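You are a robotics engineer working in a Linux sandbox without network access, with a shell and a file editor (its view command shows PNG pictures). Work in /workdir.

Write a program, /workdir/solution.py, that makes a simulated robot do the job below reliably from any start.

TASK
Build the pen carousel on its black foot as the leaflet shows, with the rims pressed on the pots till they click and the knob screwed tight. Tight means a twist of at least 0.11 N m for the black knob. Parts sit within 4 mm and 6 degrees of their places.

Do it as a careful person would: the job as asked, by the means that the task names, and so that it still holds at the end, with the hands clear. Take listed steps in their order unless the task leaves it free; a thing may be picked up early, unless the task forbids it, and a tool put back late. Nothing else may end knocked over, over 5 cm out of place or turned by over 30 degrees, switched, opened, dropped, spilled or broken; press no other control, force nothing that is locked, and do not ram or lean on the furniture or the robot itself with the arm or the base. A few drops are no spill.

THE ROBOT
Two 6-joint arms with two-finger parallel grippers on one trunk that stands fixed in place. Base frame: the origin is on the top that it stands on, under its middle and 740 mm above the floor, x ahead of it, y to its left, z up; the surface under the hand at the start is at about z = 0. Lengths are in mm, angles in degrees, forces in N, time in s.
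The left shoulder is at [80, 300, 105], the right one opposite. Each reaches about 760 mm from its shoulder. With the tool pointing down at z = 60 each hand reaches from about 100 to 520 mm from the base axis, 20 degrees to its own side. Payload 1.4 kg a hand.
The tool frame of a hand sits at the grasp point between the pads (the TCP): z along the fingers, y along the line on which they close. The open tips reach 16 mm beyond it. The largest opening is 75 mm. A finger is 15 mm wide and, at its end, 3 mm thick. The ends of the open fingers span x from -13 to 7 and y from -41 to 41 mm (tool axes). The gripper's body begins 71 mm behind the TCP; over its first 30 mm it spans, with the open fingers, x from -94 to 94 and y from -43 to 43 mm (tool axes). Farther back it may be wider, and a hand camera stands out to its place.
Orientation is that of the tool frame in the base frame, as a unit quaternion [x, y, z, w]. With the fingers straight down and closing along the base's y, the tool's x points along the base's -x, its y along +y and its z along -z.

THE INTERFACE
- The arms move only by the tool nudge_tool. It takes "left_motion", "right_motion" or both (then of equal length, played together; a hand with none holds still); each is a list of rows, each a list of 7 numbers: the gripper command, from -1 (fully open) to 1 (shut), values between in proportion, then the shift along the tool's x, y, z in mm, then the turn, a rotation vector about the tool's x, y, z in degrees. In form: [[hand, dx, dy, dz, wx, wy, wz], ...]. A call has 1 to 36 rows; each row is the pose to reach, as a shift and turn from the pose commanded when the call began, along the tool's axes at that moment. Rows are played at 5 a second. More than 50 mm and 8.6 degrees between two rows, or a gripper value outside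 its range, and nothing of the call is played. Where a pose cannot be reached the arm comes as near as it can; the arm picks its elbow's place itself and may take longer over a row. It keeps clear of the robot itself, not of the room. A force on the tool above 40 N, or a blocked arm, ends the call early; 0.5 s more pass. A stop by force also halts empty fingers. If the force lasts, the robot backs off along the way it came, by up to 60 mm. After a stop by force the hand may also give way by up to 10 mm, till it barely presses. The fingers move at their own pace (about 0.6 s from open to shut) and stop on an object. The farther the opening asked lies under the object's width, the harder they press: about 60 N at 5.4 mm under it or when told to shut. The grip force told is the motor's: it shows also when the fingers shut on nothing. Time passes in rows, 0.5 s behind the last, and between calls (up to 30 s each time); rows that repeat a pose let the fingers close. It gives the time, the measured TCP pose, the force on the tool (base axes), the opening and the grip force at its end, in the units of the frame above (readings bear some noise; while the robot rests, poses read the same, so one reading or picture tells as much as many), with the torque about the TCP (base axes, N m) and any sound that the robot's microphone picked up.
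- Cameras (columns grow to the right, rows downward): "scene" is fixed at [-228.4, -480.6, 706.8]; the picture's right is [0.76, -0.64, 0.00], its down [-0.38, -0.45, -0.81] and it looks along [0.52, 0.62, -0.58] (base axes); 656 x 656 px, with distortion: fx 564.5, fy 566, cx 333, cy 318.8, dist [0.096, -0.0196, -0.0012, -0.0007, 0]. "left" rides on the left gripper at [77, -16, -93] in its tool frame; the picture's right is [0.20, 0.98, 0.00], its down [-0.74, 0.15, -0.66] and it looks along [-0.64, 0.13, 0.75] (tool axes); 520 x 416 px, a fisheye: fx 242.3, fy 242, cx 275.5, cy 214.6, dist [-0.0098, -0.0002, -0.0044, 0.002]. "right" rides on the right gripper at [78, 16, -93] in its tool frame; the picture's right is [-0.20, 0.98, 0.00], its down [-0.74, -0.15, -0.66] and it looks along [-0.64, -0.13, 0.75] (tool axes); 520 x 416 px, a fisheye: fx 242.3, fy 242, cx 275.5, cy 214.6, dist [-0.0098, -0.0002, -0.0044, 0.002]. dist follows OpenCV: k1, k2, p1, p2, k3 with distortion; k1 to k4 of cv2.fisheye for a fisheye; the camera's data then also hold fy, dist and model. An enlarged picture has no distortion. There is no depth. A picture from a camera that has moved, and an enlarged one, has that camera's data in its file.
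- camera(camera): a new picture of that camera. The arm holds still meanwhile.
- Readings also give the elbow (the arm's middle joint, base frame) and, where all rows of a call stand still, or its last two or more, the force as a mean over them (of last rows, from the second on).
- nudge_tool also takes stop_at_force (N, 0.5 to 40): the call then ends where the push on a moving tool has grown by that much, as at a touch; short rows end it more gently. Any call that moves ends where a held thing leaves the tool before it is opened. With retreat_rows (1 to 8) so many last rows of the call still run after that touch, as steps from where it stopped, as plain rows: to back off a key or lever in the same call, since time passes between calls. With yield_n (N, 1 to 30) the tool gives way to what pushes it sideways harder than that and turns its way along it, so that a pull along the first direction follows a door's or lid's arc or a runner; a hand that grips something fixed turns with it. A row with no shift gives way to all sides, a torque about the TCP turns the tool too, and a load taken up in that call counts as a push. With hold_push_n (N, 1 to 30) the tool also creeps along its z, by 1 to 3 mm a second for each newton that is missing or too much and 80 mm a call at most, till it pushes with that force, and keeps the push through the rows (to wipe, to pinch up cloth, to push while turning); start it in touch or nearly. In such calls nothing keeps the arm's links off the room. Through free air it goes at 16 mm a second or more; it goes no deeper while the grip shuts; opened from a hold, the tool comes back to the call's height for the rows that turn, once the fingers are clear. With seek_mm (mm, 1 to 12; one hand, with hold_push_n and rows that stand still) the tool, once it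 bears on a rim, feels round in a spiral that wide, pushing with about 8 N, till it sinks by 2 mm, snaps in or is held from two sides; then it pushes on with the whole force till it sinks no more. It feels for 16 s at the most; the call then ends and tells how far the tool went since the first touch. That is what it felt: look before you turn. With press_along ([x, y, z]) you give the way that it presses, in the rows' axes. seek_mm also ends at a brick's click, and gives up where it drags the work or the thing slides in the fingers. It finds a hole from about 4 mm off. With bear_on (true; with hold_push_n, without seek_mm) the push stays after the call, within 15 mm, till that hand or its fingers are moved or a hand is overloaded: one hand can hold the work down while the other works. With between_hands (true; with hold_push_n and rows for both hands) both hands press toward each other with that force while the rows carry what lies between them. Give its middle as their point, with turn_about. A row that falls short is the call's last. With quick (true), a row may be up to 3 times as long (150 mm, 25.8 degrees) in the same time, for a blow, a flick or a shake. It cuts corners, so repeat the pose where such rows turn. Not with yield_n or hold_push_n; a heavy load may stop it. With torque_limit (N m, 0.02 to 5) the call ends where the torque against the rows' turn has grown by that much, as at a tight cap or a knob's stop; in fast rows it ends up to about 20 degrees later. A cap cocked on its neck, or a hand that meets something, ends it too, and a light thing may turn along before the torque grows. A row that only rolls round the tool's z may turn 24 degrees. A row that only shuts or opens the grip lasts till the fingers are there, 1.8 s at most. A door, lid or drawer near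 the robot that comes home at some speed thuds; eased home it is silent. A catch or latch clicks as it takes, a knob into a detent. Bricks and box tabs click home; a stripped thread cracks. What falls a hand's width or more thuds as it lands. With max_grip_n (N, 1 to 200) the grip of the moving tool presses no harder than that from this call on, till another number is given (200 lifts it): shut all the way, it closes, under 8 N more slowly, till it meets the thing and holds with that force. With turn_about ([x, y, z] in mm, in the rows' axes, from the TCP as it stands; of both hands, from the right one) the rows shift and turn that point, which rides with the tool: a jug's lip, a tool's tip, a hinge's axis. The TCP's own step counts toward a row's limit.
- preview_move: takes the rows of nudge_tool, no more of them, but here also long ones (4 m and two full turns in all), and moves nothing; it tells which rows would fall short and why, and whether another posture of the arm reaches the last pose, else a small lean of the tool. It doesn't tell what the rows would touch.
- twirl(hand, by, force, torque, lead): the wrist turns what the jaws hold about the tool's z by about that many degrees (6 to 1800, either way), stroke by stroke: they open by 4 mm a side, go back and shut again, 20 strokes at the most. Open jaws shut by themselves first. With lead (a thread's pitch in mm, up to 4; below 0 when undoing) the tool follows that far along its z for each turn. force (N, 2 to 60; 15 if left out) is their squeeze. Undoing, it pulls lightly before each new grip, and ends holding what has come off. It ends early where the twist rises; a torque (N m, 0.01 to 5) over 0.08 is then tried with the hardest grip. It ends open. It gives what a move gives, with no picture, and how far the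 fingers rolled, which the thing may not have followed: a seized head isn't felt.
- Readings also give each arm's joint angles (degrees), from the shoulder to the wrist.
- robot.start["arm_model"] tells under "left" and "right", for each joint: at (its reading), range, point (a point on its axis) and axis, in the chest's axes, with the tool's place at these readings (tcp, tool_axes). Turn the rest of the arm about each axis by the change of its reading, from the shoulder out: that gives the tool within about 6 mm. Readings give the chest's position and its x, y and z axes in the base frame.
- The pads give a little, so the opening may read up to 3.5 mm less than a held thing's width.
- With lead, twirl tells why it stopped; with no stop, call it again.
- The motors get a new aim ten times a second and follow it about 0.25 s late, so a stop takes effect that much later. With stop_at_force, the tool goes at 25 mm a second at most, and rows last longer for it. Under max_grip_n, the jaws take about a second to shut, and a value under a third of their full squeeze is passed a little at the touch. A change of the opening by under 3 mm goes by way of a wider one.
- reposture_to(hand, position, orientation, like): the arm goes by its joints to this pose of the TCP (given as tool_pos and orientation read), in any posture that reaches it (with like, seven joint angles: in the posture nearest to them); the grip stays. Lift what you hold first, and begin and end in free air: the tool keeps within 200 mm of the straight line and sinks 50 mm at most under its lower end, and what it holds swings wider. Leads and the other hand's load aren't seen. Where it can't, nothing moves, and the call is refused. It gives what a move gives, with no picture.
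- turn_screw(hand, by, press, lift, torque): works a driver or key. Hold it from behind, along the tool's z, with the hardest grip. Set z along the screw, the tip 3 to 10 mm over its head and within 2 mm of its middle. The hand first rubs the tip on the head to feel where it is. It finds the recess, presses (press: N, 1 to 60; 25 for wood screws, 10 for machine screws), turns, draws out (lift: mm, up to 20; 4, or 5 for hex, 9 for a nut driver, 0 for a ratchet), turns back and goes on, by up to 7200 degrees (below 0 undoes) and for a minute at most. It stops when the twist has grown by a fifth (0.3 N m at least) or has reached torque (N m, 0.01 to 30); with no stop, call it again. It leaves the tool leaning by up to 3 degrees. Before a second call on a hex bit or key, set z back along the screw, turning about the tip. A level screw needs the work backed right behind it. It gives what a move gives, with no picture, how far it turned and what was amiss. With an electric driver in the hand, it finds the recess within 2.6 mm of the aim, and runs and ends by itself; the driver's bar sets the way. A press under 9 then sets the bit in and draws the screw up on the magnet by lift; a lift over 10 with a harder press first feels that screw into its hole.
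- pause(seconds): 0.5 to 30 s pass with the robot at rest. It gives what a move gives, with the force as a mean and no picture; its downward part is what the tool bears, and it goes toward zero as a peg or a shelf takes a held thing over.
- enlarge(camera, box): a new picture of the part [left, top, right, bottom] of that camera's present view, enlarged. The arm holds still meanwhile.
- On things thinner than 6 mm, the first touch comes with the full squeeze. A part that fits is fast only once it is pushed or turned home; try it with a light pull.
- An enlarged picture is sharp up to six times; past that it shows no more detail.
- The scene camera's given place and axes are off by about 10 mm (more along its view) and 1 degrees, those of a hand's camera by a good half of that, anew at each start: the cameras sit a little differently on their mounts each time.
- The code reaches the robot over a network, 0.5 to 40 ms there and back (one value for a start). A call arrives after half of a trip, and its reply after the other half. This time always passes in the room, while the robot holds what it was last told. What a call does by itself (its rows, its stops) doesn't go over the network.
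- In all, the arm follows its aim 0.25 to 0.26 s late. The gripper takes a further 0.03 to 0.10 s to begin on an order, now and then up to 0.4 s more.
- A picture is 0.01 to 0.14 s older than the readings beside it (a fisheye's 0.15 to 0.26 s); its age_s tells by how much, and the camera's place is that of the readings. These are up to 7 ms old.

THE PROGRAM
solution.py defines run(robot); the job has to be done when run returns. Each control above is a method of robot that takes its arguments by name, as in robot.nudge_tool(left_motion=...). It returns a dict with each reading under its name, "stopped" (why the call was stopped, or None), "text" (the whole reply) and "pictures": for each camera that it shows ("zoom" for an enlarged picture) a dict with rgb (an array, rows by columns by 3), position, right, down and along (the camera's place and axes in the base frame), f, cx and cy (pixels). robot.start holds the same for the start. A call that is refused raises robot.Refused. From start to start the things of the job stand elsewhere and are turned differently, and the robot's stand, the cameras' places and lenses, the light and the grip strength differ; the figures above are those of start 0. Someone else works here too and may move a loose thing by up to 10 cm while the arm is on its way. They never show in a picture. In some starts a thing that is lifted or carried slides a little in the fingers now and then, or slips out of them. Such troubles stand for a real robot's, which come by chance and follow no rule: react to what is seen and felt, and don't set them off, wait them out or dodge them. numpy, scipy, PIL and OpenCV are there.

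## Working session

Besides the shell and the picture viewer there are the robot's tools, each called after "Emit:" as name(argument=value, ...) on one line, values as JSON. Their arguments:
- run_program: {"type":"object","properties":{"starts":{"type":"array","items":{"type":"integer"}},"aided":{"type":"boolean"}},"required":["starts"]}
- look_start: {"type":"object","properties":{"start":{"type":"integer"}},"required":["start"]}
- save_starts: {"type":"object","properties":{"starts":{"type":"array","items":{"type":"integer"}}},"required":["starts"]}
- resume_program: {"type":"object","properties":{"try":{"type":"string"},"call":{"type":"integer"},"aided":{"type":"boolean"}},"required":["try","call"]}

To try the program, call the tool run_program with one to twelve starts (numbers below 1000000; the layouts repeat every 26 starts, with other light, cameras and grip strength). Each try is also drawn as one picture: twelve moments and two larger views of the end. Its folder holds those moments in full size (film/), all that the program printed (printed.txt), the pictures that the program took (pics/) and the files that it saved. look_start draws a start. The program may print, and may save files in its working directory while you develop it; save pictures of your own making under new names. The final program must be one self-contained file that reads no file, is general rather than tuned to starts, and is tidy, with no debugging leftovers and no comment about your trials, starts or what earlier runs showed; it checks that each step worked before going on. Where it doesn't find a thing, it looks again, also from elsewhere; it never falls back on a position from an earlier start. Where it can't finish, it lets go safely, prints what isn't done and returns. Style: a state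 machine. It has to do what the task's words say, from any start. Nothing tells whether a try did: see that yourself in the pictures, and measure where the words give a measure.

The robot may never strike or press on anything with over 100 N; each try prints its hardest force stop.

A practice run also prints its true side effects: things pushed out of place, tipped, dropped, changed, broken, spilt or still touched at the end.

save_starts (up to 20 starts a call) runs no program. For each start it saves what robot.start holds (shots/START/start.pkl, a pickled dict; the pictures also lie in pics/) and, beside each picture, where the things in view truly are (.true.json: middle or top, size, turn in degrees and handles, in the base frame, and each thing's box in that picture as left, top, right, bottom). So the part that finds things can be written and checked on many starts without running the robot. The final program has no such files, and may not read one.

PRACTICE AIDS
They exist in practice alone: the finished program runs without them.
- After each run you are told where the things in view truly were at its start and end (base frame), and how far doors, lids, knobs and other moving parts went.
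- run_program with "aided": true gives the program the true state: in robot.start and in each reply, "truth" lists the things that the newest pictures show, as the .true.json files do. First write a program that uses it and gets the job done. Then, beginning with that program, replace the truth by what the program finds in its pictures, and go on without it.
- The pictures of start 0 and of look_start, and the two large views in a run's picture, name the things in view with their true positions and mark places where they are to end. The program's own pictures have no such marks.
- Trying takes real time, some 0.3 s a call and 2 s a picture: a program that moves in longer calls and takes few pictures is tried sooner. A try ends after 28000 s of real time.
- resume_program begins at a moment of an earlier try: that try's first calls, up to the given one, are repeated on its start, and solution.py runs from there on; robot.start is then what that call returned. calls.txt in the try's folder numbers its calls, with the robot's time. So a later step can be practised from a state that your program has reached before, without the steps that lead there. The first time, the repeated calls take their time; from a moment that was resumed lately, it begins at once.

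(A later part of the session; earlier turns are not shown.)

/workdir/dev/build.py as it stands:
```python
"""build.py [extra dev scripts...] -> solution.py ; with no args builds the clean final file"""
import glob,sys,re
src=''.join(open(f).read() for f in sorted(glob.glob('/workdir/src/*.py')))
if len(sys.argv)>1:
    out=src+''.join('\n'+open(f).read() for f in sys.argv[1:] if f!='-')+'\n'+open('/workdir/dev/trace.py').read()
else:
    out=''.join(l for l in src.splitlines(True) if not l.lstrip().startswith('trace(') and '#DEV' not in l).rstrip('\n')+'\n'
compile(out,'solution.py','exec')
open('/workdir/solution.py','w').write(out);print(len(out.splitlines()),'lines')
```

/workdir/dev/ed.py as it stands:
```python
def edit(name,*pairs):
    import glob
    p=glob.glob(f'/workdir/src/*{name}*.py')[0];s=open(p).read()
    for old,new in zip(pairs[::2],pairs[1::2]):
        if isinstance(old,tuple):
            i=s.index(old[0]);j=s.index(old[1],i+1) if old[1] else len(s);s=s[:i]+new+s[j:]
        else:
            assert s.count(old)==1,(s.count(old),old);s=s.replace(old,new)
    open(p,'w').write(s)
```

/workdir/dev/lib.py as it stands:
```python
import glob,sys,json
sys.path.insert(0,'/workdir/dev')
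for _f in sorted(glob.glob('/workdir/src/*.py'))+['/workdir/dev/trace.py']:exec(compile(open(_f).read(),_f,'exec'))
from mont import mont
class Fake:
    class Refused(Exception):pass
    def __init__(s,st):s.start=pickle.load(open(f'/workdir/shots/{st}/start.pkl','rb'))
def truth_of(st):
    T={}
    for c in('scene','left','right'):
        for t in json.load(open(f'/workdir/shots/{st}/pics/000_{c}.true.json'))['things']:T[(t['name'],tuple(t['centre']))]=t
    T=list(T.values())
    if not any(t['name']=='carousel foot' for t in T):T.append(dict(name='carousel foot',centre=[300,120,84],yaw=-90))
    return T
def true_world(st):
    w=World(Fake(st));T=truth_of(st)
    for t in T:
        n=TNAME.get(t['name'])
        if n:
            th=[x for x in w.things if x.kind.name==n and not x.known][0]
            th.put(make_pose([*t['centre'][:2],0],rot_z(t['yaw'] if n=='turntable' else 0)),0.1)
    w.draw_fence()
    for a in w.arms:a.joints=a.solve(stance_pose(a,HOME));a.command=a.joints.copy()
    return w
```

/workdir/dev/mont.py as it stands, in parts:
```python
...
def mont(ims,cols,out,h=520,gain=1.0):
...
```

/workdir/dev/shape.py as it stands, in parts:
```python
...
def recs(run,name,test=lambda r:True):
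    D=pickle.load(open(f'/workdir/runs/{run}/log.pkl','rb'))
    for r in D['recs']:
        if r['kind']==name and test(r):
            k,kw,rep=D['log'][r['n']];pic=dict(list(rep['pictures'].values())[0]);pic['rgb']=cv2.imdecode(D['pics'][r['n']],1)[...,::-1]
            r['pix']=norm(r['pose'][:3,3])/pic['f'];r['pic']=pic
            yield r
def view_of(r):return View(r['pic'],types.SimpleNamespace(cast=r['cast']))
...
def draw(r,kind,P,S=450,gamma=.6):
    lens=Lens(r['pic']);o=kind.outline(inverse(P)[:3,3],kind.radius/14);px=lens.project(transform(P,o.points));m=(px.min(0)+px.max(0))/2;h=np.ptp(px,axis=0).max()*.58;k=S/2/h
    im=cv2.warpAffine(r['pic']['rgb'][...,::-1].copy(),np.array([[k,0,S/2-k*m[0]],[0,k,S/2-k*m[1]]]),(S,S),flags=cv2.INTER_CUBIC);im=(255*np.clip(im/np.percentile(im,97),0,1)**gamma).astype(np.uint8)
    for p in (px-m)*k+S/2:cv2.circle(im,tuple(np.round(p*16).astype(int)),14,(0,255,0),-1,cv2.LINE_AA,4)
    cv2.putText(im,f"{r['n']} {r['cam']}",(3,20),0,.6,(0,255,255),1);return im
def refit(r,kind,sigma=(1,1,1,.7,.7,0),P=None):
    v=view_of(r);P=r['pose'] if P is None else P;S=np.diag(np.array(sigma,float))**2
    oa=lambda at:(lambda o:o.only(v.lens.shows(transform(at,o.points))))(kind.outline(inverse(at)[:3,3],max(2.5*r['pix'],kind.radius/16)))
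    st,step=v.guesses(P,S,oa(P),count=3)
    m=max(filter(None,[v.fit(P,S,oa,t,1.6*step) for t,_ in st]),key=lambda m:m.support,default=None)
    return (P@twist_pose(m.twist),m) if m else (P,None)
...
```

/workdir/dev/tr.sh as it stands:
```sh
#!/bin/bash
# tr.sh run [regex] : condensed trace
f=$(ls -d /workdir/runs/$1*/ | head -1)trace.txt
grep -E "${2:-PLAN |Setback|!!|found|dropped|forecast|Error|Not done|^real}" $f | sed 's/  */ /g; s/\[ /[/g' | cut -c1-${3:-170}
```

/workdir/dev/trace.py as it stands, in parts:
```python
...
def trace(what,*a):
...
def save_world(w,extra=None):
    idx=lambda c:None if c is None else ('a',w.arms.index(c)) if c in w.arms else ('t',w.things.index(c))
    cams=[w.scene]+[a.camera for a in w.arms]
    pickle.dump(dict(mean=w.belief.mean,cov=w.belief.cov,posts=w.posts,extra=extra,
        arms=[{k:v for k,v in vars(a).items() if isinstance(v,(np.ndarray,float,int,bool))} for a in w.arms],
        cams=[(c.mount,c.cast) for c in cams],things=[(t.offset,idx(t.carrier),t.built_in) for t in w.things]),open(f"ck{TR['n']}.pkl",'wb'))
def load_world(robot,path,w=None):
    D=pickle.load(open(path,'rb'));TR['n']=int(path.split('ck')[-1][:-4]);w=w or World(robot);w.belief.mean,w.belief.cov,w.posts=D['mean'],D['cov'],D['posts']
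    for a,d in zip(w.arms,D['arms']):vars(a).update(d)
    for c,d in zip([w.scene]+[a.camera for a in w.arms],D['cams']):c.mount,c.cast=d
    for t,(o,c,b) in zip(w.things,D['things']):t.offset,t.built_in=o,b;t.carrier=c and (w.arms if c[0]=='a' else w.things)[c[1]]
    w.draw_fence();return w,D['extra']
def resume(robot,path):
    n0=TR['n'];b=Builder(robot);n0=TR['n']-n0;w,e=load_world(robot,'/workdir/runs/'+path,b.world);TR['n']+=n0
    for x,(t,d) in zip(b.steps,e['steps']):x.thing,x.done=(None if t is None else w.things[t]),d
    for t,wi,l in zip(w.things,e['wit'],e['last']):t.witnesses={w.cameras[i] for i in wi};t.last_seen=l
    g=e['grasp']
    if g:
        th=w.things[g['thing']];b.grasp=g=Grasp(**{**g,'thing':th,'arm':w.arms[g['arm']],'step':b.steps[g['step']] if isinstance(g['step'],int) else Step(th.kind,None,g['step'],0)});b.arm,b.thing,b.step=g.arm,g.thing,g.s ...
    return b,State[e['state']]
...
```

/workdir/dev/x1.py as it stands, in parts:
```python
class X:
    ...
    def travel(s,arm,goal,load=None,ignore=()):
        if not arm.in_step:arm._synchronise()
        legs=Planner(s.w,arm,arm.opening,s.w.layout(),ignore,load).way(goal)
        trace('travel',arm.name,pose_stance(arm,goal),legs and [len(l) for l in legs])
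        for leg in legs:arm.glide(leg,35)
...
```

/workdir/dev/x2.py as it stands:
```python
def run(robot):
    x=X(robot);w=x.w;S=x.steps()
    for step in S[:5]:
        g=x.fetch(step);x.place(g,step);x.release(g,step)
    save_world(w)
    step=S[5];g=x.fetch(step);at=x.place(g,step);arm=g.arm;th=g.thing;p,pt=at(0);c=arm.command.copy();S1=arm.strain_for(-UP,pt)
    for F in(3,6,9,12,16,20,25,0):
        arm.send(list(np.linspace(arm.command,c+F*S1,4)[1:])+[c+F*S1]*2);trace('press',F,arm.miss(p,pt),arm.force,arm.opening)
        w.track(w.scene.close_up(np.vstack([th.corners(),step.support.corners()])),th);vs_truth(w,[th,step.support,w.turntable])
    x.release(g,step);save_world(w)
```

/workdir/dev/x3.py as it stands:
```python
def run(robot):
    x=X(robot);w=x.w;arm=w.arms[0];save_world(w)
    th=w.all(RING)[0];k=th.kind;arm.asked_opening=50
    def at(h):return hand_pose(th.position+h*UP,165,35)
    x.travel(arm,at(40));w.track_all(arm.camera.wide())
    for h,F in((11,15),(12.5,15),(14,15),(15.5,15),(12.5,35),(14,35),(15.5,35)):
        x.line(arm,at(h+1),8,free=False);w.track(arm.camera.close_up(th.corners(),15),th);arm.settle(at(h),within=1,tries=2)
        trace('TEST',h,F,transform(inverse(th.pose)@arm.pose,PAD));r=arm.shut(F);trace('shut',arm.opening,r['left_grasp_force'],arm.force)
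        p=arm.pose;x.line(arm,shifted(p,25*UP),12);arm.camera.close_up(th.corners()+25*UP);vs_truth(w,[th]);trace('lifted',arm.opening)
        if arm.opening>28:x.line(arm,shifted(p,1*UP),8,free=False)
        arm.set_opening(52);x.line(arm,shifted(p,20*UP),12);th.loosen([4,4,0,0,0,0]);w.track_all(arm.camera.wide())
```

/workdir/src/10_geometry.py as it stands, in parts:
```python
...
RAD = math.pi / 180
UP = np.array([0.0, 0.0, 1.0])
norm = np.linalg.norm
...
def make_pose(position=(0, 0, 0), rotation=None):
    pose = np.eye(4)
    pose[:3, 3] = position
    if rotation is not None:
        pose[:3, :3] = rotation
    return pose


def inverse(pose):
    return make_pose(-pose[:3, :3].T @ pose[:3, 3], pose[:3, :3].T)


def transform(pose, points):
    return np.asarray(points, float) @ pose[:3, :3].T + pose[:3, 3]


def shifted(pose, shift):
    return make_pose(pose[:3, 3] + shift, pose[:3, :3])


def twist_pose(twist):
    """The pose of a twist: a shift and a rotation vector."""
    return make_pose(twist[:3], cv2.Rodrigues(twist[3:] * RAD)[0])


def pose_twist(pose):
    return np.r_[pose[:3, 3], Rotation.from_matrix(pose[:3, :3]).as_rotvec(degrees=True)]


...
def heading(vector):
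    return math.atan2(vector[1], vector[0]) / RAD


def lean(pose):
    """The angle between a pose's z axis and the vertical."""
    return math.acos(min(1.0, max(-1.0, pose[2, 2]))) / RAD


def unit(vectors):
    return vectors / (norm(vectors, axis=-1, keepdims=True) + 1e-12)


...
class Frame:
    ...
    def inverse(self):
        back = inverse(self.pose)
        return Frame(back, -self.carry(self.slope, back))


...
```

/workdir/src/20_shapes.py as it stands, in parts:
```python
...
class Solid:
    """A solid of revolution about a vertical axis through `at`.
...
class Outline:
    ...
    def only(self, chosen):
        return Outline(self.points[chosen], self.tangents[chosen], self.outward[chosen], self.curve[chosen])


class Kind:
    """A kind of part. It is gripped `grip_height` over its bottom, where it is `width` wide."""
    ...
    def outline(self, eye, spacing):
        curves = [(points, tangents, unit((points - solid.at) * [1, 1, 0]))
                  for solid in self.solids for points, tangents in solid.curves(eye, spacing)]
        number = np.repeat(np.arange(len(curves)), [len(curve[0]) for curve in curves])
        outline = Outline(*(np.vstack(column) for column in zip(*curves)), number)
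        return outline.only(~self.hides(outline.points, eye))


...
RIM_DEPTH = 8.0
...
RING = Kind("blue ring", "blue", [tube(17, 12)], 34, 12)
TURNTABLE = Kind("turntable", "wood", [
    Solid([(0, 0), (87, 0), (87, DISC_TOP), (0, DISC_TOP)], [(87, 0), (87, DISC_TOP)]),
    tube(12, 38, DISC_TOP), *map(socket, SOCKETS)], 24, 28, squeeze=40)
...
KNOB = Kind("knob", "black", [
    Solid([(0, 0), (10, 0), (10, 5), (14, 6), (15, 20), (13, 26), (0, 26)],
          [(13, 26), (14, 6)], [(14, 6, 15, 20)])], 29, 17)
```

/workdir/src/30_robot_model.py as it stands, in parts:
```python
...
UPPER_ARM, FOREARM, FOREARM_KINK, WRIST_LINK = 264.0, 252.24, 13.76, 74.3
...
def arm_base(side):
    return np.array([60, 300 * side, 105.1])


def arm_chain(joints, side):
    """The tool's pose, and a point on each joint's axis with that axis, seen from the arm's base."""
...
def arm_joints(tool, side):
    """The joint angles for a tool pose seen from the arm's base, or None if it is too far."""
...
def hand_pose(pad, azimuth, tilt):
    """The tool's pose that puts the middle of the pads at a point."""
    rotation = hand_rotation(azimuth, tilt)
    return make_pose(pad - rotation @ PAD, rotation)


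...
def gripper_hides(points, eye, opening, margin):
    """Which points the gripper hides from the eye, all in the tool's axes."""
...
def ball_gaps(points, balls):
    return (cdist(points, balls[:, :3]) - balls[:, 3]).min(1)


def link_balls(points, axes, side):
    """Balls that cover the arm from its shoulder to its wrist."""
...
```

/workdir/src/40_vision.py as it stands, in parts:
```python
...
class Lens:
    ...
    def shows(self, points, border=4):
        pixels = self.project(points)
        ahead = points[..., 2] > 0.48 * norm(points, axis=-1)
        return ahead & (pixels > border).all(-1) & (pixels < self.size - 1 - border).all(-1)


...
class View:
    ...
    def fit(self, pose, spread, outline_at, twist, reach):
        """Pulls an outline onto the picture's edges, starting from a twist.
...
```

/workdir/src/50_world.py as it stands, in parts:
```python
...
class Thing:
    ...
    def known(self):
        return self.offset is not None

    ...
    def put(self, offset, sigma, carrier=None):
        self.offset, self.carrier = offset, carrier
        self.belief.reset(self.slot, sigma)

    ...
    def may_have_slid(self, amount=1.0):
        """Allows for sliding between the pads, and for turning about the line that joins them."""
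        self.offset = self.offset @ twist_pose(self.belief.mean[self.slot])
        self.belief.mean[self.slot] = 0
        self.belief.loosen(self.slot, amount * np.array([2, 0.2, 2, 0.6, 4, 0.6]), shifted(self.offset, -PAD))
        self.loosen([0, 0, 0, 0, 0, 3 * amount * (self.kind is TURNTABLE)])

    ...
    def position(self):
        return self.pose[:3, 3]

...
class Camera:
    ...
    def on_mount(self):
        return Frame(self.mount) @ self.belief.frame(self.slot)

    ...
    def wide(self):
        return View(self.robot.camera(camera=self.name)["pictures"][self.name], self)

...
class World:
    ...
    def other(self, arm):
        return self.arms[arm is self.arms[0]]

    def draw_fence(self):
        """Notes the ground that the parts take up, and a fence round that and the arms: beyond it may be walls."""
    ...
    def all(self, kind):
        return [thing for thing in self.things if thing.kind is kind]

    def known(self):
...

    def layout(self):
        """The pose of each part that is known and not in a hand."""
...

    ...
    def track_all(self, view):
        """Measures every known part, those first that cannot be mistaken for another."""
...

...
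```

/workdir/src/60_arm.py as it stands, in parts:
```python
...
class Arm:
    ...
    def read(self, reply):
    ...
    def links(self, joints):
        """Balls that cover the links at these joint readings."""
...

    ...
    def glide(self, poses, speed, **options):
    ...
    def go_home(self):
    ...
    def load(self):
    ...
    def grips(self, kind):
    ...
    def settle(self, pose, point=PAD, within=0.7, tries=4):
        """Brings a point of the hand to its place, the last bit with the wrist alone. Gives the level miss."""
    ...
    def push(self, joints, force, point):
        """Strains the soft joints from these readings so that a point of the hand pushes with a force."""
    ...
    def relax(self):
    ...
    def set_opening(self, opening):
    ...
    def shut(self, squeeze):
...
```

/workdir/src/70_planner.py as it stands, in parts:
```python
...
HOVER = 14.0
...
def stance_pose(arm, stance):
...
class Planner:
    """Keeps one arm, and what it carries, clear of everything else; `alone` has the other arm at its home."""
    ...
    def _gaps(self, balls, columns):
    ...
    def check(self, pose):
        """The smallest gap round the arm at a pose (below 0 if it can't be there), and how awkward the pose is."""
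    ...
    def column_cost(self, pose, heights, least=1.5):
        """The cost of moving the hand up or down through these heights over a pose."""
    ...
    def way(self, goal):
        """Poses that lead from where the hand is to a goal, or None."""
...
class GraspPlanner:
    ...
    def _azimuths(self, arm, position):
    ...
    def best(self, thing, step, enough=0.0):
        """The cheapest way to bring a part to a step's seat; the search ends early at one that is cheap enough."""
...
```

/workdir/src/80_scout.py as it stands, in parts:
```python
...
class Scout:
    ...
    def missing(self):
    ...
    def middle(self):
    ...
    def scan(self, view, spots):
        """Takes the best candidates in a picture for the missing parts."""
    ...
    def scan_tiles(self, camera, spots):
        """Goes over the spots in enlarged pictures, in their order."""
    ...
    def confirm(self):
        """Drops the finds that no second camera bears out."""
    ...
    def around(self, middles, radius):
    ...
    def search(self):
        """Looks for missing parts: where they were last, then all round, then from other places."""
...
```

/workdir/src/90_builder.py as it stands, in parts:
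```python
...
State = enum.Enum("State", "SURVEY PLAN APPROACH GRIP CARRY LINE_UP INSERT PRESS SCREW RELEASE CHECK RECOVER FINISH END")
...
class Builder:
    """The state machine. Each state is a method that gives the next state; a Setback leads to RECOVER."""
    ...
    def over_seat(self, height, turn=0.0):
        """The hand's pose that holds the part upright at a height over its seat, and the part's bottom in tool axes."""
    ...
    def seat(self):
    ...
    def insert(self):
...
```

View /tmp/m.png

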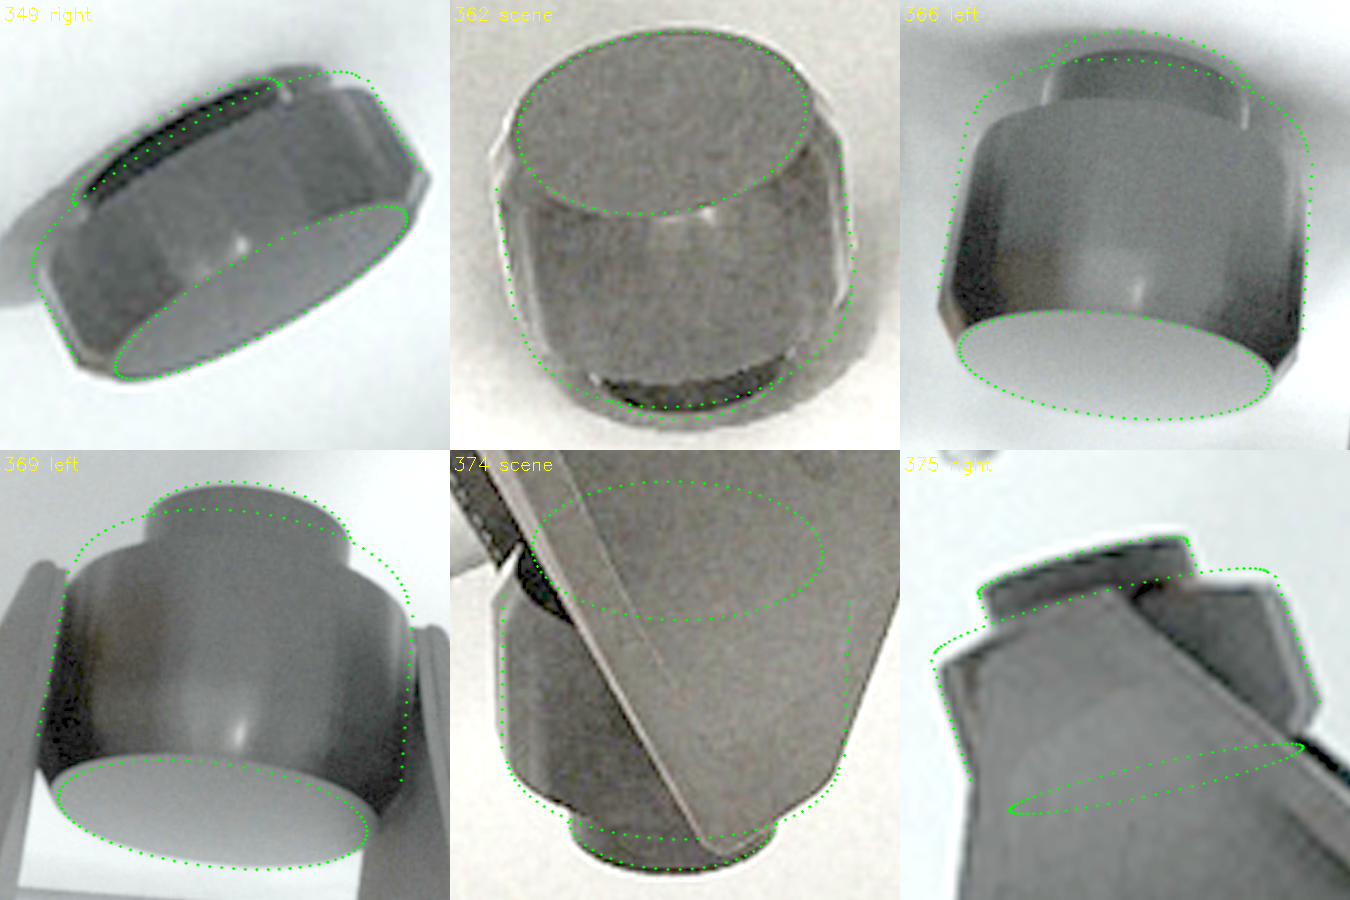

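```bash
cd /workdir && python3 - <<'E'
import sys;sys.path.insert(0,'/workdir/dev')
from shape import *
K=Kind("knob", "black", [Solid([(0, 0), (9, 0), (9, 6), (15, 8), (15, 22), (13, 26), (0, 26)],[(13, 26), (15, 8),(9,0)], [(15, 8, 15, 22),(9,0,9,6),(15,22,13,26)])], 30, 17)
ims=[]
R=list(recs('014_start0','knob'))
for r in R:
    if r['n'] in(366,369,362,375,374,349):
        P=r['prior'] if r['n'] in(369,374,375) else r['pose']
        if r['n'] in(374,375):P=inverse(r['campose'])@shifted(r['campose']@P,[-6.3,1.8,1.6])
        P2,m=refit(r,K,(1.5,1.5,1.5,1,1,0),P);print(r['n'],round(m.support,2),(r['campose']@P2-r['campose']@P)[:3,3],{c:np.round(e[:2],2).tolist() for c,e in m.errors.items()})
        ims.append(draw(r,K,P2,gamma=.5))
mont(ims,3,'/tmp/m.png',380)
E
```

```text
349 0.72 [ 0.09  0.46 -0.03] {0: [0.03, -0.28], 1: [-0.59, 0.3], 2: [0.32, -0.01], 3: [-0.1, -0.0], 5: [-0.04, -0.01]}
362 0.74 [ 0.86  1.18 -0.51] {0: [0.06, -0.38], 1: [-0.4, 0.29], 2: [-0.11, 0.18], 3: [-0.27, 0.0], 5: [-0.15, -0.1]}
366 0.83 [ 0.3   1.28 -0.04] {0: [0.21, -0.24], 1: [-0.32, 0.26], 2: [-0.14, -0.1], 3: [0.15, -0.0], 4: [-0.01, 0.0], 5: [0.09, 0.09]}
369 0.8 [-0.16  1.05  0.37] {0: [0.21, -0.34], 1: [-0.17, 0.29], 2: [0.1, -0.03], 3: [-0.07, 0.0], 4: [0.03, 0.0], 5: [0.09, 0.09]}
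374 0.46 [0.15 0.14 0.35] {0: [0.18, -0.26], 1: [-0.22, 0.18], 2: [0.0, 0.03], 3: [0.17, 0.0], 4: [0.02, 0.0], 5: [0.07, 0.05]}
375 0.51 [-0.16  0.71  0.62] {0: [0.05, -0.01], 1: [-0.27, 0.06], 2: [-0.23, 0.02], 3: [-0.13, 0.0], 4: [-0.11, 0.0], 5: [-0.15, -0.05]}
```

View /tmp/m.png

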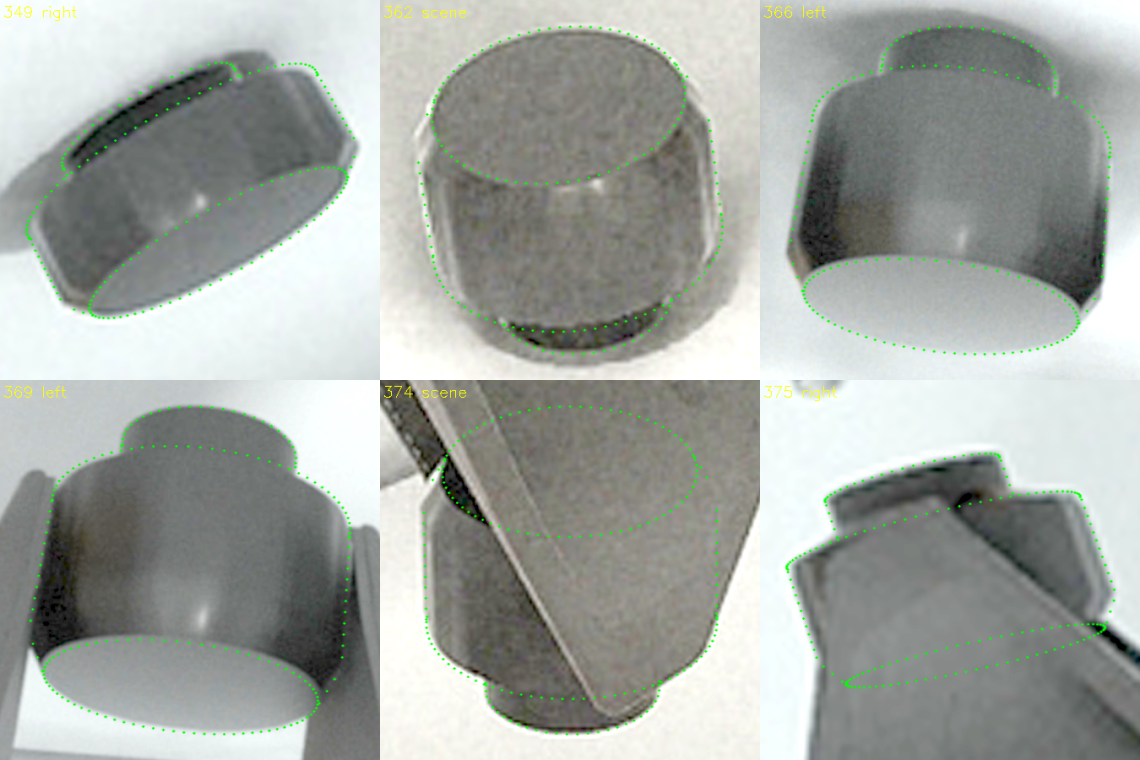

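```bash
cd /workdir && cat > /tmp/e.py <<'E'
import sys;sys.path.insert(0,'/workdir/dev')
from ed import edit
edit('shapes',('KNOB = Kind(',None),'''KNOB = Kind("knob", "black", [
    Solid([(0, 0), (9, 0), (9, 6), (14.4, 8.6), (15, 22), (13, 26), (0, 26)], [(13.1, 25.8), (14.4, 8.6), (9, 0)],
          [(9, 0, 9, 6), (14.6, 8.6, 15, 22), (15, 22, 13, 26)])], 30, 17)


''',
"[(28, 12), (22.8, 12), (29.2, 0), (26, 0)]","[(28, 11.9), (23.2, 12), (29, 0), (26.1, 0)]","(28, 12), (22.8, 12), (22.8, RIM_DEPTH)","(28, 12), (23.2, 12), (23.2, RIM_DEPTH)",
"[(26, 85), (24.4, 85), (23.5, 0)]","[(26, 85), (24.5, 85), (23.5, 0)]","(24.4, 85), (22, 2)","(24.5, 85), (22, 2)")
edit('robot_model',("    motor = 60",None),'''    motor = 60 * side * axes[4]
    heel = points[2] + 60 * Rotation.from_rotvec((FOREARM_KINK - 90) * RAD * axes[2]).apply(unit(points[3] - points[2]))
    centres = np.vstack([np.linspace(points[1], points[2], 8), np.linspace(heel, points[3], 8),
                         (points[3] + points[4] + motor) / 2, points[4] + motor])
    return np.c_[centres, [40] * 7 + [54, 57, 45, 38, 36, 34, 34, 34, 40, 38, 38]]


''')
edit('world',"        self.posts, self.ground, self.fence = [], None, None\n","""        self.posts, self.ground, self.fence = [], None, None
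        self.sides = np.array([-425.0, 425.0])
""",
("    def draw_fence(","    def all("),'''    def draw_fence(self):
        """Notes where there is sure to be no wall: over the ground that the robot and the parts take up."""
        def ring(columns):
            return [(x + radius * math.cos(angle), y + radius * math.sin(angle))
                    for x, y, radius, _ in columns for angle in np.arange(8) * math.pi / 4]

        for thing in self.known():
            if len(thing.witnesses) > 1 and thing.last_seen is None:
                self.posts += ring(thing.kind.columns(thing.pose))
                self.sides = np.sort([*self.sides, thing.position[1] - 95, thing.position[1] + 95])[[0, -1]]
        stands = ring((x, arm.base[1], 60, 0) for arm in self.arms for x in (60, 260))
        self.ground = ConvexHull(self.posts or stands).equations
        self.fence = ConvexHull(self.posts + stands).equations

''')
edit('planner',"        self.fence = world.fence\n","        self.fence, self.sides = world.fence, world.sides\n",
"""        gap = min(gaps.min(), self._gaps(links[4:], self.columns).min() - 5, floor)
""","""        _, y, _, radius = np.vstack([hand, links]).T
        wall = (np.minimum(y - self.sides[0], self.sides[1] - y) - radius).min()
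        gap = min(gaps.min(), self._gaps(links[4:], self.columns).min() - 5, floor, wall)
""",
"AWKWARD = 3.0\n","AWKWARD = 3.0\nSTROKE = 90.0\n",
("        for azimuth, cost in self._azimuths(arm, position):\n            if cost >= limit","    def best("),'''        stroke = STROKE if kind is KNOB and step.support else 0
        for azimuth, cost in self._azimuths(arm, position):
            if cost >= limit:
                return
            pad, top, slide = position + kind.grip_height * UP, step.depth + HOVER, 0
            pose = hand_pose(pad, azimuth + stroke / 2, tilt)
            if kind in (RING, TURNTABLE) and step.support:
                slide = next((height for height in range(0, 100, 4) if planner.check(shifted(pose, height * UP))[0] > 4), 100)
            cost += slide / 40 + planner.column_cost(pose, np.linspace(top + 6, slide + 12 * (slide > 0), 4))
            for turn in np.arange(-stroke / 2, stroke / 2, STROKE / 4):
                cost += planner.column_cost(hand_pose(pad, azimuth + turn, tilt), (0, step.depth)) / 2
            if cost < limit:
                yield cost, azimuth + stroke / 2, slide

''')
edit('scout',("    def survey(","    def search("),'''    def look_from(self, arm, turn, distance, height, swivel, tilt):
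        """Looks with a hand's camera from a stance toward the parts, or one farther out if that isn't free."""
        world = self.world
        planner = Planner(world, arm, arm.opening, world.layout())
        bearing = heading(self.middle() - arm.base) + turn * arm.side
        for farther in (0, 40, 80, 120):
            pose = stance_pose(arm, [bearing, distance + farther, height, swivel * arm.side, tilt, 0])
            if planner.check(pose)[0] > 15 and planner.way(pose):
                arm.travel(pose)
                self.look_round(arm)
                return

    def look_round(self, arm):
        view = arm.camera.wide()
        self.world.track_all(view)
        self.scan(view, self.around([self.middle()], 450))

    def survey(self):
        """Finds the parts in the scene camera, then lets each hand look at them, which calibrates it."""
        world = self.world
        self.scan(world.scene.wide(), self.spots)
        self.scan_tiles(world.scene, self.around([self.middle()], 330 if len(world.known()) > 3 else 900))
        for arm in world.arms:
            self.look_from(arm, 8, 175, 245, 0, 35)
            self.look_from(arm, -12, 200, 215, 20, 22)
            arm.go_home()
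            self.look_round(arm)
        self.confirm()

''',
("            bearing, distance = heading","        self.mistakes.clear"),'''            far = min(norm(self.middle() - arm.base), 400)
            for turn, distance, swivel in ((0, 175, 0), (-35, 220, 0), (35, 220, 0), (-25, far, 45), (25, far, -45)):
                if self.missing():
                    world.other(arm).go_home()
                    self.look_from(arm, turn, distance, 235, swivel, 35 if swivel else 25)
                    self.scan_tiles(world.scene, self.around(hints or [self.middle()], 140 if hints else 330))
                    self.confirm()
''')
edit('builder','"SURVEY PLAN','"START SURVEY PLAN',"state=State.SURVEY","state=State.START","    def survey(self):","    def start(self):",
'''        self.scout.survey()
''','''        return State.SURVEY

    def survey(self):
        self.scout.survey()
        self.surveyed = True
''',"        self.setbacks = self.retries = self.set_aside = 0\n","        self.setbacks = self.retries = self.set_aside = 0\n        self.surveyed = False\n",
'''        if arm is None:
            return State.PLAN''','''        if arm is None:
            return State.PLAN if self.surveyed else State.SURVEY''')
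E
python3 /tmp/e.py; python3 - <<'E'
p='/workdir/dev/trace.py';s=open(p).read()
s=s.replace("posts=w.posts,extra","posts=w.posts,sides=w.sides,extra").replace("D['mean'],D['cov'],D['posts']\n","D['mean'],D['cov'],D['posts'];w.sides=D.get('sides',np.array([-425.,520]))\n").replace("    g=e['grasp']\n","    g=e['grasp'];b.surveyed=True\n")
open(p,'w').write(s)
p='/workdir/dev/lib.py';s=open(p).read()
s=s.replace("else 0)),0.1)","else 0)),0.1);th.witnesses=set(w.cameras)")
open(p,'w').write(s)
E
rm dev/x1.py dev/x2.py dev/x3.py; cat > dev/x4.py <<'E'
def xscrew(self):
    arm,w,thing=self.arm,self.world,self.thing
    def look(tag):
        thing.may_have_slid(0.3);w.track_all(arm.camera.wide())
        off=thing.position-self.seat();trace(tag,'off',off,'lean',round(lean(thing.pose),1),'F',arm.force,'T',arm.torque,'w',arm.opening);trace('truth',w,[thing,w.foot]);return off[2]
    h=look('start')
    pose,bottom=self.over_seat(h);j=arm.joints
    arm.push(j,-2*UP,bottom);h=look('pushed');arm.relax()
    for stroke in range(6):
        for a in (0,-45):
            poses=[self.over_seat(h-2.5,t)[0] for t in np.linspace(a,a-45,10)]
            ok=arm.glide(poses,25,free=False)
            trace('turned',stroke,a-45,ok,pose_twist(inverse(arm.pose)@poses[-1]));h=look('after')
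        if stroke==0:save_world(w)
        P=thing.pose;arm.set_opening(42);thing.put(inverse(w.foot.pose)@P,[1,1,1,2,2,0],w.foot)
        arm.glide([hand_pose(self.seat()+(h+17)*UP,self.grasp.place_azimuth+t,self.grasp.tilt) for t in np.linspace(-90,0,19)],38)
        w.track_all(arm.camera.wide());trace('free',thing.position-self.seat(),lean(thing.pose));trace('truth',w,[thing])
        arm.settle(hand_pose(thing.position+17*UP,self.grasp.place_azimuth,self.grasp.tilt),within=1.2,tries=2)
        arm.shut(10)
        if not arm.grips(KNOB):return State.END
        thing.put(inverse(arm.pose)@thing.pose,[.5,.5,.5,.7,.7,0],arm);h=look('gripped')
    trace('STATE','SCREW',self)
    return State.END
Builder.screw=xscrew
def run(robot):
    b,s=resume(robot,'014_start0/ck357.pkl');b.run(s)
E
python3 dev/build.py dev/x4.py
```

```text
2112 lines
```

Emit:
resume_program(try="014_start0", call=357, aided=true)

```text
start 0: the program ran to its end; ended at 661 s after 91 calls; force stops 0; side effects: carousel knob is still touched; picture: runs/015_start0/film.png
truly, at the start (base frame, mm): blue bearing ring middle [442.0, 318.0, 6.0], turned -170.0 degrees; wooden turntable middle [310.0, 420.0, 19.0], turned -90.0 degrees; long silver sleeve middle [439.0, 423.0, 31.0], turned -17.0 degrees; red clip dish middle [123.0, 133.0, 8.0], turned 106.0 degrees; brass collar middle [462.0, 267.0, 13.0], turned -63.0 degrees; small pen pot middle [235.0, -54.0, 43.0], turned -7.0 degrees; small pen pot middle [314.0, 85.0, 43.0], turned -82.0 degrees; small pen pot middle [416.0, 164.0, 43.0], turned -150.0 degrees; black knob middle [184.0, 291.0, 13.0], turned -152.0 degrees; black pot rim middle [143.0, 21.0, 6.0], turned -146.0 degrees; black pot rim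 middle [351.0, -3.0, 6.0], turned 98.0 degrees; black pot rim middle [455.0, 6.0, 6.0], turned 81.0 degrees; yellow foam core middle [365.0, -190.0, 7.0], turned -90.0 degrees; carousel foot middle [300.0, 220.0, 84.0], turned -90.0 degrees; white sole plate middle [445.0, -190.0, 9.0], turned -90.0 degrees; eraser shell middle [285.0, -190.0, 10.0], turned -90.0 degrees
truly, at the end (base frame, mm): wooden turntable middle [300.0, 220.0, 47.0], turned -89.0 degrees; long silver sleeve middle [300.0, 220.0, 97.0], turned -17.0 degrees; red clip dish middle [300.0, 220.0, 136.0], turned 120.0 degrees; brass collar middle [300.0, 220.0, 145.0], turned -34.0 degrees; small pen pot middle [354.0, 220.0, 77.0], turned 69.0 degrees; small pen pot middle [272.0, 172.0, 77.0], turned -82.0 degrees; small pen pot middle [270.0, 268.0, 77.0], turned 179.0 degrees; black knob middle [300.0, 220.0, 177.0], turned -16.0 degrees; black pot rim middle [272.0, 172.0, 117.0], turned -147.0 degrees; black pot rim middle [270.0, 268.0, 117.0], turned 115.0 degrees; black pot rim middle [354.0, 220.0, 117.0], turned 81.0 degrees; carousel foot middle [300.0, 220.0, 84.0], turned -90.0 degrees; round magnet middle [210.0, -230.0, 6.0], turned 90.0 degrees; round magnet middle [210.0, -175.0, 6.0], turned 90.0 degrees; eraser shell middle [285.0, -190.0, 10.0], turned -90.0 degrees; round magnet middle [210.0, -120.0, 6.0], turned 90.0 degrees
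      truth foot 300 220 84 tilt 0 yaw -90 z 0 168 err 13.1 3.1 0.6 lean 0.1 
#448 t=660 STATE SCREW
real 203 cpu 14 calls 448 t 660.5
```

```bash
cd /workdir && dev/tr.sh 015 'PLAN |Setback|down|off |turned|free|!!|truth knob' 150 | sed 's/ err.*//' | head -90
```

```text
 #360 t=0 PLAN knob [196.57 294.56] -> [313.25 222.93 157.64] left 30 255 210.0 0 1.0 1.4
 !! call 366 None ["left hand out of reach, approached as far as the arm can: row 3 (row 3: the arm would meet the robot's body; short by 3.0 mm and 1
Setback: the left arm was held up on its way
 #369 t=529 PLAN knob [196.6 294.59] -> [313.09 222.91 157.64] left 30 255 210.0 0 1.1 1.6
 truth knob 187 290 48 tilt 1 yaw -152 z 35 61
 truth knob 300 219 195 tilt 0 yaw 163 z 182 207
 #387 t=558 down 8.0 [-0.5 -0.92 0.08] [0.1 -0.3 1.5]
 #388 t=558 off [2.3 1.69 -0.85] 0.20830769755387507
 truth knob 300 220 178 tilt 0 yaw 163 z 166 191
 #389 t=558 start off [2.62 1.91 6.96] lean 0.2 F [0.1 -0.3 1.5] T [-0.06 0. 0.05] w 28.8
 truth knob 300 220 178 tilt 0 yaw 163 z 166 191
 #391 t=560 pushed off [2.62 1.84 6.69] lean 0.2 F [-0.2 0.3 5.2] T [-0.04 0.06 0. ] w 28.8
 truth knob 300 220 178 tilt 0 yaw 163 z 165 191
 #393 t=564 turned 0 -45 True [3.72 0.09 0.72 -0.16 1.06 0.22]
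 #394 t=564 after off [2.74 -0.68 7.29] lean 0.1 F [0.8 0.1 1.4] T [-0.01 0.03 0.05] w 28.8
 truth knob 300 220 178 tilt 0 yaw 118 z 165 191
 #395 t=568 turned 0 -90 True [2.91 -0.33 0.6 0.41 0.65 0.58]
 #396 t=568 after off [1.51 -2.49 7.1 ] lean 0.2 F [0.5 -0.6 0.1] T [-0.07 0.21 0.03] w 28.8
 truth knob 300 220 178 tilt 0 yaw 73 z 165 191
 #399 t=574 free [1.16 0.71 7.21] 0.28372887403600006
 truth knob 300 220 178 tilt 0 yaw 73 z 165 191
 #401 t=577 gripped off [1.87 1.2 6.95] lean 0.1 F [0.1 0.4 0.4] T [-0.05 -0.01 0. ] w 29.1
 truth knob 300 220 178 tilt 0 yaw 73 z 165 191
 #402 t=580 turned 1 -45 True [2.95 0.15 0.83 0.19 0.91 0.29]
 #403 t=580 after off [2.22 -0.57 7.19] lean 0.1 F [-0.8 1.4 0. ] T [-0.11 -0.01 0.06] w 29.1
 truth knob 300 220 178 tilt 0 yaw 28 z 165 191
 #404 t=584 turned 1 -90 True [2.72 0.11 0.38 0.06 1.02 0.12]
 #405 t=584 after off [1.47 -2.48 6.82] lean 0.2 F [-0.4 0. 0.8] T [-0.07 0.08 0. ] w 29.1
 truth knob 300 220 178 tilt 0 yaw -17 z 165 191
 #408 t=590 free [1.07 0.61 7.15] 0.30498584445095217
 truth knob 300 220 178 tilt 0 yaw -17 z 165 191
 #410 t=593 gripped off [1.65 1.2 6.84] lean 0.2 F [-0.4 -0.3 -0.3] T [0. -0.01 -0.03] w 29.0
 truth knob 300 220 178 tilt 0 yaw -17 z 165 191
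 #411 t=597 turned 2 -45 True [2.48 -0.13 1.06 0.22 0.89 0.51]
 #412 t=597 after off [1.93 -0.62 7.05] lean 0.1 F [0.6 0.4 2. ] T [-0.1 0.12 0.06] w 29.0
 truth knob 300 220 178 tilt 0 yaw -61 z 165 190
 #413 t=601 turned 2 -90 True [2.79 0.09 0.86 0.18 0.64 0.52]
 #414 t=601 after off [1.36 -2.46 6.52] lean 0.1 F [1. -0.7 0.2] T [-0.08 0.15 -0.02] w 29.0
 truth knob 300 220 178 tilt 0 yaw -106 z 165 190
 #417 t=606 free [1.03 0.5 6.71] 0.5001725488127123
 truth knob 300 220 178 tilt 0 yaw -106 z 165 190
 #419 t=609 gripped off [1.56 1.13 6.56] lean 0.3 F [-0.9 -0.7 0. ] T [0.05 0.02 -0.01] w 29.0
 truth knob 300 220 178 tilt 0 yaw -106 z 165 190
 #420 t=613 turned 3 -45 True [2.33 0.45 1.41 -0.23 0.71 0.33]
 #421 t=613 after off [1.76 -0.83 6.83] lean 0.1 F [0.2 0.3 0.3] T [-0.13 0.03 0.02] w 29.0
 truth knob 300 220 177 tilt 0 yaw -151 z 165 190
 #422 t=617 turned 3 -90 True [2.93 0.4 0.48 -0.02 0.81 0.08]
 #423 t=617 after off [1.23 -2.33 6.28] lean 0.2 F [0.3 -0.6 1.7] T [-0.02 0.07 0.01] w 29.0
 truth knob 300 220 177 tilt 0 yaw 163 z 165 190
 #426 t=623 free [1.08 0.52 6.46] 0.6490442898719773
 truth knob 300 220 177 tilt 0 yaw 163 z 165 190
 #428 t=625 gripped off [1.59 1.14 6.24] lean 0.3 F [0.3 -1.4 0.9] T [0.08 0.05 0.02] w 29.0
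 truth knob 300 220 177 tilt 0 yaw 163 z 164 190
 #429 t=629 turned 4 -45 True [2.57 0.55 1.43 -0.11 0.57 0.45]
 #430 t=629 after off [1.57 -0.74 6.7 ] lean 0.1 F [0.1 0.8 1.7] T [-0.11 0.05 0.02] w 29.1
 truth knob 300 220 177 tilt 0 yaw 119 z 164 190
 #431 t=633 turned 4 -90 True [2.86 0.36 0.6 0.16 0.73 0.14]
 #432 t=633 after off [1.26 -2.4 6.11] lean 0.3 F [1.1 -0.7 -0.3] T [-0.04 0.09 0.04] w 29.1
 truth knob 300 220 177 tilt 0 yaw 74 z 164 190
 #435 t=639 free [1.06 0.44 6.24] 0.2694637227023923
 truth knob 300 220 177 tilt 0 yaw 74 z 164 190
 #437 t=641 gripped off [1.65 0.98 6.05] lean 0.2 F [-0.4 -0.1 -0.1] T [-0.03 0.04 -0.02] w 29.3
 truth knob 300 220 177 tilt 0 yaw 74 z 164 190
 #438 t=645 turned 5 -45 True [2.55 0.71 1.08 -0.22 0.47 0.29]
 #439 t=645 after off [1.71 -0.88 6.36] lean 0.2 F [0.7 0.3 1.4] T [-0.12 -0.01 0.02] w 29.3
 truth knob 300 220 177 tilt 0 yaw 29 z 164 190
 #440 t=649 turned 5 -90 True [2.98 0.41 0.54 0.12 0.71 -0.07]
 #441 t=649 after off [1.3 -2.46 5.73] lean 0.2 F [0.6 0. -0.4] T [-0.07 0.05 0. ] w 29.3
 truth knob 300 220 177 tilt 0 yaw -16 z 164 190
 #444 t=655 free [1.07 0.42 6.08] 0.3524202216045099
 truth knob 300 220 177 tilt 0 yaw -16 z 164 190
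 #448 t=660 gripped off [1.82 1.12 5.69] lean 0.2 F [0.6 0. 0.3] T [-0.01 0.01 -0.02] w 29.0
 truth knob 300 220 177 tilt 0 yaw -16 z 164 190
```

```bash
cd /workdir && grep -B12 -A3 '!! call 366' runs/015_start0/trace.txt | grep -v '^      \[' | cut -c1-300; cat > /tmp/a.py <<'E'
import sys;sys.path.insert(0,'/workdir/dev')
from shape import *
b,_=resume(Fake(0),'014_start0/ck357.pkl');w=b.world;a=w.arms[0]
L=pickle.load(open('runs/015_start0/log.pkl','rb'))['log']
cmd=arm_chain(a.command,1)[0]
for i,(k,kw,r) in enumerate(L[:22]):
    n=357+i
    if k=='reposture_to':cmd=make_pose(kw['position']-arm_base(1),Rotation.from_quat(kw['orientation']).as_matrix())
    if k=='nudge_tool' and 'left_motion' in kw:
        rows=[arm_joints(cmd@twist_pose(np.array(x[1:])),1) for x in kw['left_motion']];cmd=cmd@twist_pose(np.array(kw['left_motion'][-1][1:]))
        for j in (rows[:5] if n==366 else rows[-2:-1]):
            P=shifted(arm_chain(j,1)[0],a.base);pl=Planner(w,a,46,{})
            hand=np.c_[transform(P,pl.hand[:,:3]),pl.hand[:,3]];_,pts,ax=arm_chain(j,1);links=link_balls(pts+a.base,ax,1)
            g=ball_gaps(hand[:,:3],links[:8])-hand[:,3];g2=pl._gaps(hand,pl.columns)
            print(n,j,round(g.min(),1),pl.hand[g.argmin()],round(g2.min(),1),pl.hand[g2.argmin()],hand[g2.argmin()],P[:3,3])
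E
python3 /tmp/a.py
```

```text
#360 t=0 STATE APPROACH
  #360 t=0 travel left [ -2.28 136.67  48.25  77.28  30.     0.  ] [8, 29, 4]
  #365 t=523 travel left [ -2.27 136.7   48.24  77.27  30.     0.  ] [1]
   !! call 366 None ["left hand out of reach, approached as far as the arm can: row 3 (row 3: the arm would meet the robot's body; short by 3.0 mm and 1.0 degrees)"]
Setback: the left arm was held up on its way
#367 t=525 STATE RECOVER
#369 t=529 STATE PLAN
361 [ 17.43 -33.47 103.57  75.98  89.02  -0.29] 64.1 [  87.  -17. -102.   20.] 127.6 [  87.  -17. -102.   20.] [104.96 267.62 277.46  20.  ] [232.79 243.01 241.2 ]
362 [ 23.49 -29.33 136.24  82.84 116.46 101.67] 17.9 [ -3.88  32.88 -42.     9.88] 25.3 [ -5.5  34.5 -54.   11.5] [140.97 275.61 134.13  11.5 ] [175.28 288.5   81.28]
363 [ 24.74 -28.6  142.75  73.31 118.51 101.85] 20.8 [ -5.5  34.5 -54.   11.5] 32.5 [ -5.5  34.5 -54.   11.5] [148.47 274.78 102.31  11.5 ] [185.81 287.6   51.54]
366 [ 23.7  -29.   142.86  75.49 118.54 101.18] 12.9 [ -5.5  34.5 -54.   11.5] 24.5 [ -5.5  34.5 -54.   11.5] [141.63 279.96 104.7   11.5 ] [177.03 293.84  52.83]
366 [ 23.6  -29.   143.    75.84 118.74 100.56] 11.0 [ -5.5  34.5 -54.   11.5] 22.6 [ -5.5  34.5 -54.   11.5] [139.99 281.56 104.87  11.5 ] [174.9  295.52  52.69]
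366 [ 23.57 -29.   143.03  75.94 118.8  100.54] 10.6 [ -5.5  34.5 -54.   11.5] 22.1 [ -5.5  34.5 -54.   11.5] [139.61 281.91 104.87  11.5 ] [174.41 295.97  52.64]
366 [ 23.57 -29.   143.03  75.94 118.8  100.54] 10.6 [ -5.5  34.5 -54.   11.5] 22.1 [ -5.5  34.5 -54.   11.5] [139.61 281.91 104.87  11.5 ] [174.41 295.97  52.64]
366 [ 23.57 -29.   143.03  75.94 118.8  100.54] 10.6 [ -5.5  34.5 -54.   11.5] 22.1 [ -5.5  34.5 -54.   11.5] [139.61 281.91 104.87  11.5 ] [174.41 295.97  52.64]
368 [ 23.97 -29.01 142.35  74.78 117.56 101.11] 16.7 [ -5.5  34.5 -54.   11.5] 28.5 [ -5.5  34.5 -54.   11.5] [144.62 275.98 105.52  11.5 ] [180.7  288.49  53.76]
369 [ 23.45 -29.41 128.72  88.   117.56 100.55] 36.5 [  0.38  28.62 -21.     5.62] 40.7 [ -1.65  30.65 -31.     7.65] [152.77 282.17 143.42   7.65] [184.59 287.86 114.12]
370 [ 23.99 -28.59 142.99  73.78 118.74 101.2 ] 18.0 [ -5.5  34.5 -54.   11.5] 29.6 [ -5.5  34.5 -54.   11.5] [146.33 277.86 102.17  11.5 ] [182.85 291.28  50.96]
373 [ 23.51 -28.97 143.02  74.81 118.82 100.56] 14.2 [ -5.5  34.5 -54.   11.5] 25.8 [ -5.5  34.5 -54.   11.5] [143.04 280.55 103.73  11.5 ] [178.76 294.28  52.04]
375 [ 23.5  -26.39 149.37  65.35 118.8  100.48] 19.5 [-20.8  30.  -75.   15. ] 28.0 [ -5.5  34.5 -54.   11.5] [145.07 279.67  70.78  11.5 ] [181.2  293.16  19.31]
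377 [ 24.07 -26.77 148.15  67.75 118.89 101.17] 17.8 [-20.8  30.  -75.   15. ] 26.5 [ -5.5  34.5 -54.   11.5] [143.51 279.33  77.25  11.5 ] [179.32 293.14  25.65]
378 [ 24.18 -26.73 148.01  66.7  117.87 101.39] 20.9 [-20.8  30.  -75.   15. ] 30.3 [ -5.5  34.5 -54.   11.5] [146.4  275.41  76.33  11.5 ] [182.83 288.1   24.87]
```

```bash
cd /workdir && cat > /tmp/a.py <<'E'
import sys;sys.path.insert(0,'/workdir/dev')
from shape import *
b,_=resume(Fake(0),'015_start0/ck448.pkl');w=b.world;a=w.arms[0]
R=[r for r in recs('015_start0','knob',lambda r:r['cam']=='left' and r['n']>=376)]
def K(e,t):return Kind("knob", "black", [Solid([(0, 0), (9, 0), (9, 6), (14.4-e, 8.6), (15-e, 22), (13-t, 26), (0, 26)], [(13.1-t, 25.8), (14.4-e, 8.6), (9-e, 0)],[(9-e, 0, 9-e, 6), (14.6-e, 8.6, 15-e, 22), (15-e, 22, 13-e, 26)])], 30, 17)
mount=a.camera.on_mount().pose
for e,t in((0,0),(.25,0),(.25,.2)):
    k=K(e,t);out=[]
    for r in R[:16]:
        v=view_of(r);P=r['pose'];op=29 if r['held'] else 42
        oa=lambda at:(lambda o:o.only(v.lens.shows(transform(at,o.points))&~gripper_hides(transform(mount@at,o.points),mount[:3,3],op,.7)))(k.outline(inverse(at)[:3,3],max(2.5*r['pix'],k.radius/16)))
        m=v.fit(P,np.diag([4,4,4,.5,.5,0.])**2,oa,np.zeros(6),3)
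        out.append((r['n'],r['held'],round(r['pix'],2),round(norm((P@twist_pose(m.twist))[:3,3])-norm(P[:3,3]),1),round(m.support,2)))
    print(e,t,*[f"{o[0]}{'h' if o[1] else ''}{'+' if o[2]<.3 else ''}:{o[3]}/{o[4]}" for o in out])
    print({c:np.round(x[:2],2).tolist()+[int(x[2]),int(x[3])] for c,x in m.errors.items()})
E
python3 /tmp/a.py; grep -E '\[(37.|38.)\].*knob' runs/015_start0/trace.txt | cut -c1-130
```

```text
      [371] left knob seen 1.00 sup 0.85 col 1.00 sur 0.8 tw [-0.1  0.3  0.2  0.1  0.  -0.1] 
      [372] scene+ knob seen 1.00 sup 0.75 col 1.00 sur 0.6 tw [ 0.2  0.1  0.1 -0.  -0.1  0. ] 
      [374] left knob seen 1.00 sup 0.84 col 1.00 sur 0.4 tw [-0.1  0.2  0.1  0.   0.1 -0. ] 
      [376] left+ knob seen 1.00 sup 0.80 col 1.00 sur 8.7 tw [-0.7  0.2  0.9  0.5  0.  -0. ] 
      [380] left+ knob seen 0.82 sup 0.92 col 1.00 sur 0.2 tw [-0.4 -0.6  0.4 -0.3  0.1 -0. ] 
      [384] left knob seen 0.82 sup 0.78 col 1.00 sur 0.7 tw [ 0.5  1.4 -0.9 -0.5 -0.1 -0. ] 
      [385] scene+ knob seen 0.54 sup 0.69 col 0.95 sur 3.4 tw [-0.6 -1.   0.1  0.2 -0.1  0. ] 
      [386] right+ knob seen 0.60 sup 0.74 col 1.00 sur 4.0 tw [-0.5 -0.8  0.5  0.  -0.1 -0. ] 
      [388] left knob seen 0.83 sup 0.79 col 1.00 sur 1.0 tw [ 0.5  2.2 -0.8 -0.1  0.   0. ] 
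      [389] left knob seen 0.81 sup 0.78 col 1.00 sur 0.2 tw [ 0.1  0.5 -0.2  0.1 -0.  -0. ] Traceback (most recent call last):
  File "/tmp/a.py", line 4, in <module>
    R=[r for r in recs('015_start0','knob',lambda r:r['cam']=='left' and r['n']>=376)]
                  ~~~~^^^^^^^^^^^^^^^^^^^^^^^^^^^^^^^^^^^^^^^^^^^^^^^^^^^^^^^^^^^^^^^
  File "/workdir/dev/shape.py", line 9, in recs
    k,kw,rep=D['log'][r['n']];pic=dict(list(rep['pictures'].values())[0]);pic['rgb']=cv2.imdecode(D['pics'][r['n']],1)[...,::-1]
             ~~~~~~~~^^^^^^^^
IndexError: list index out of range
```

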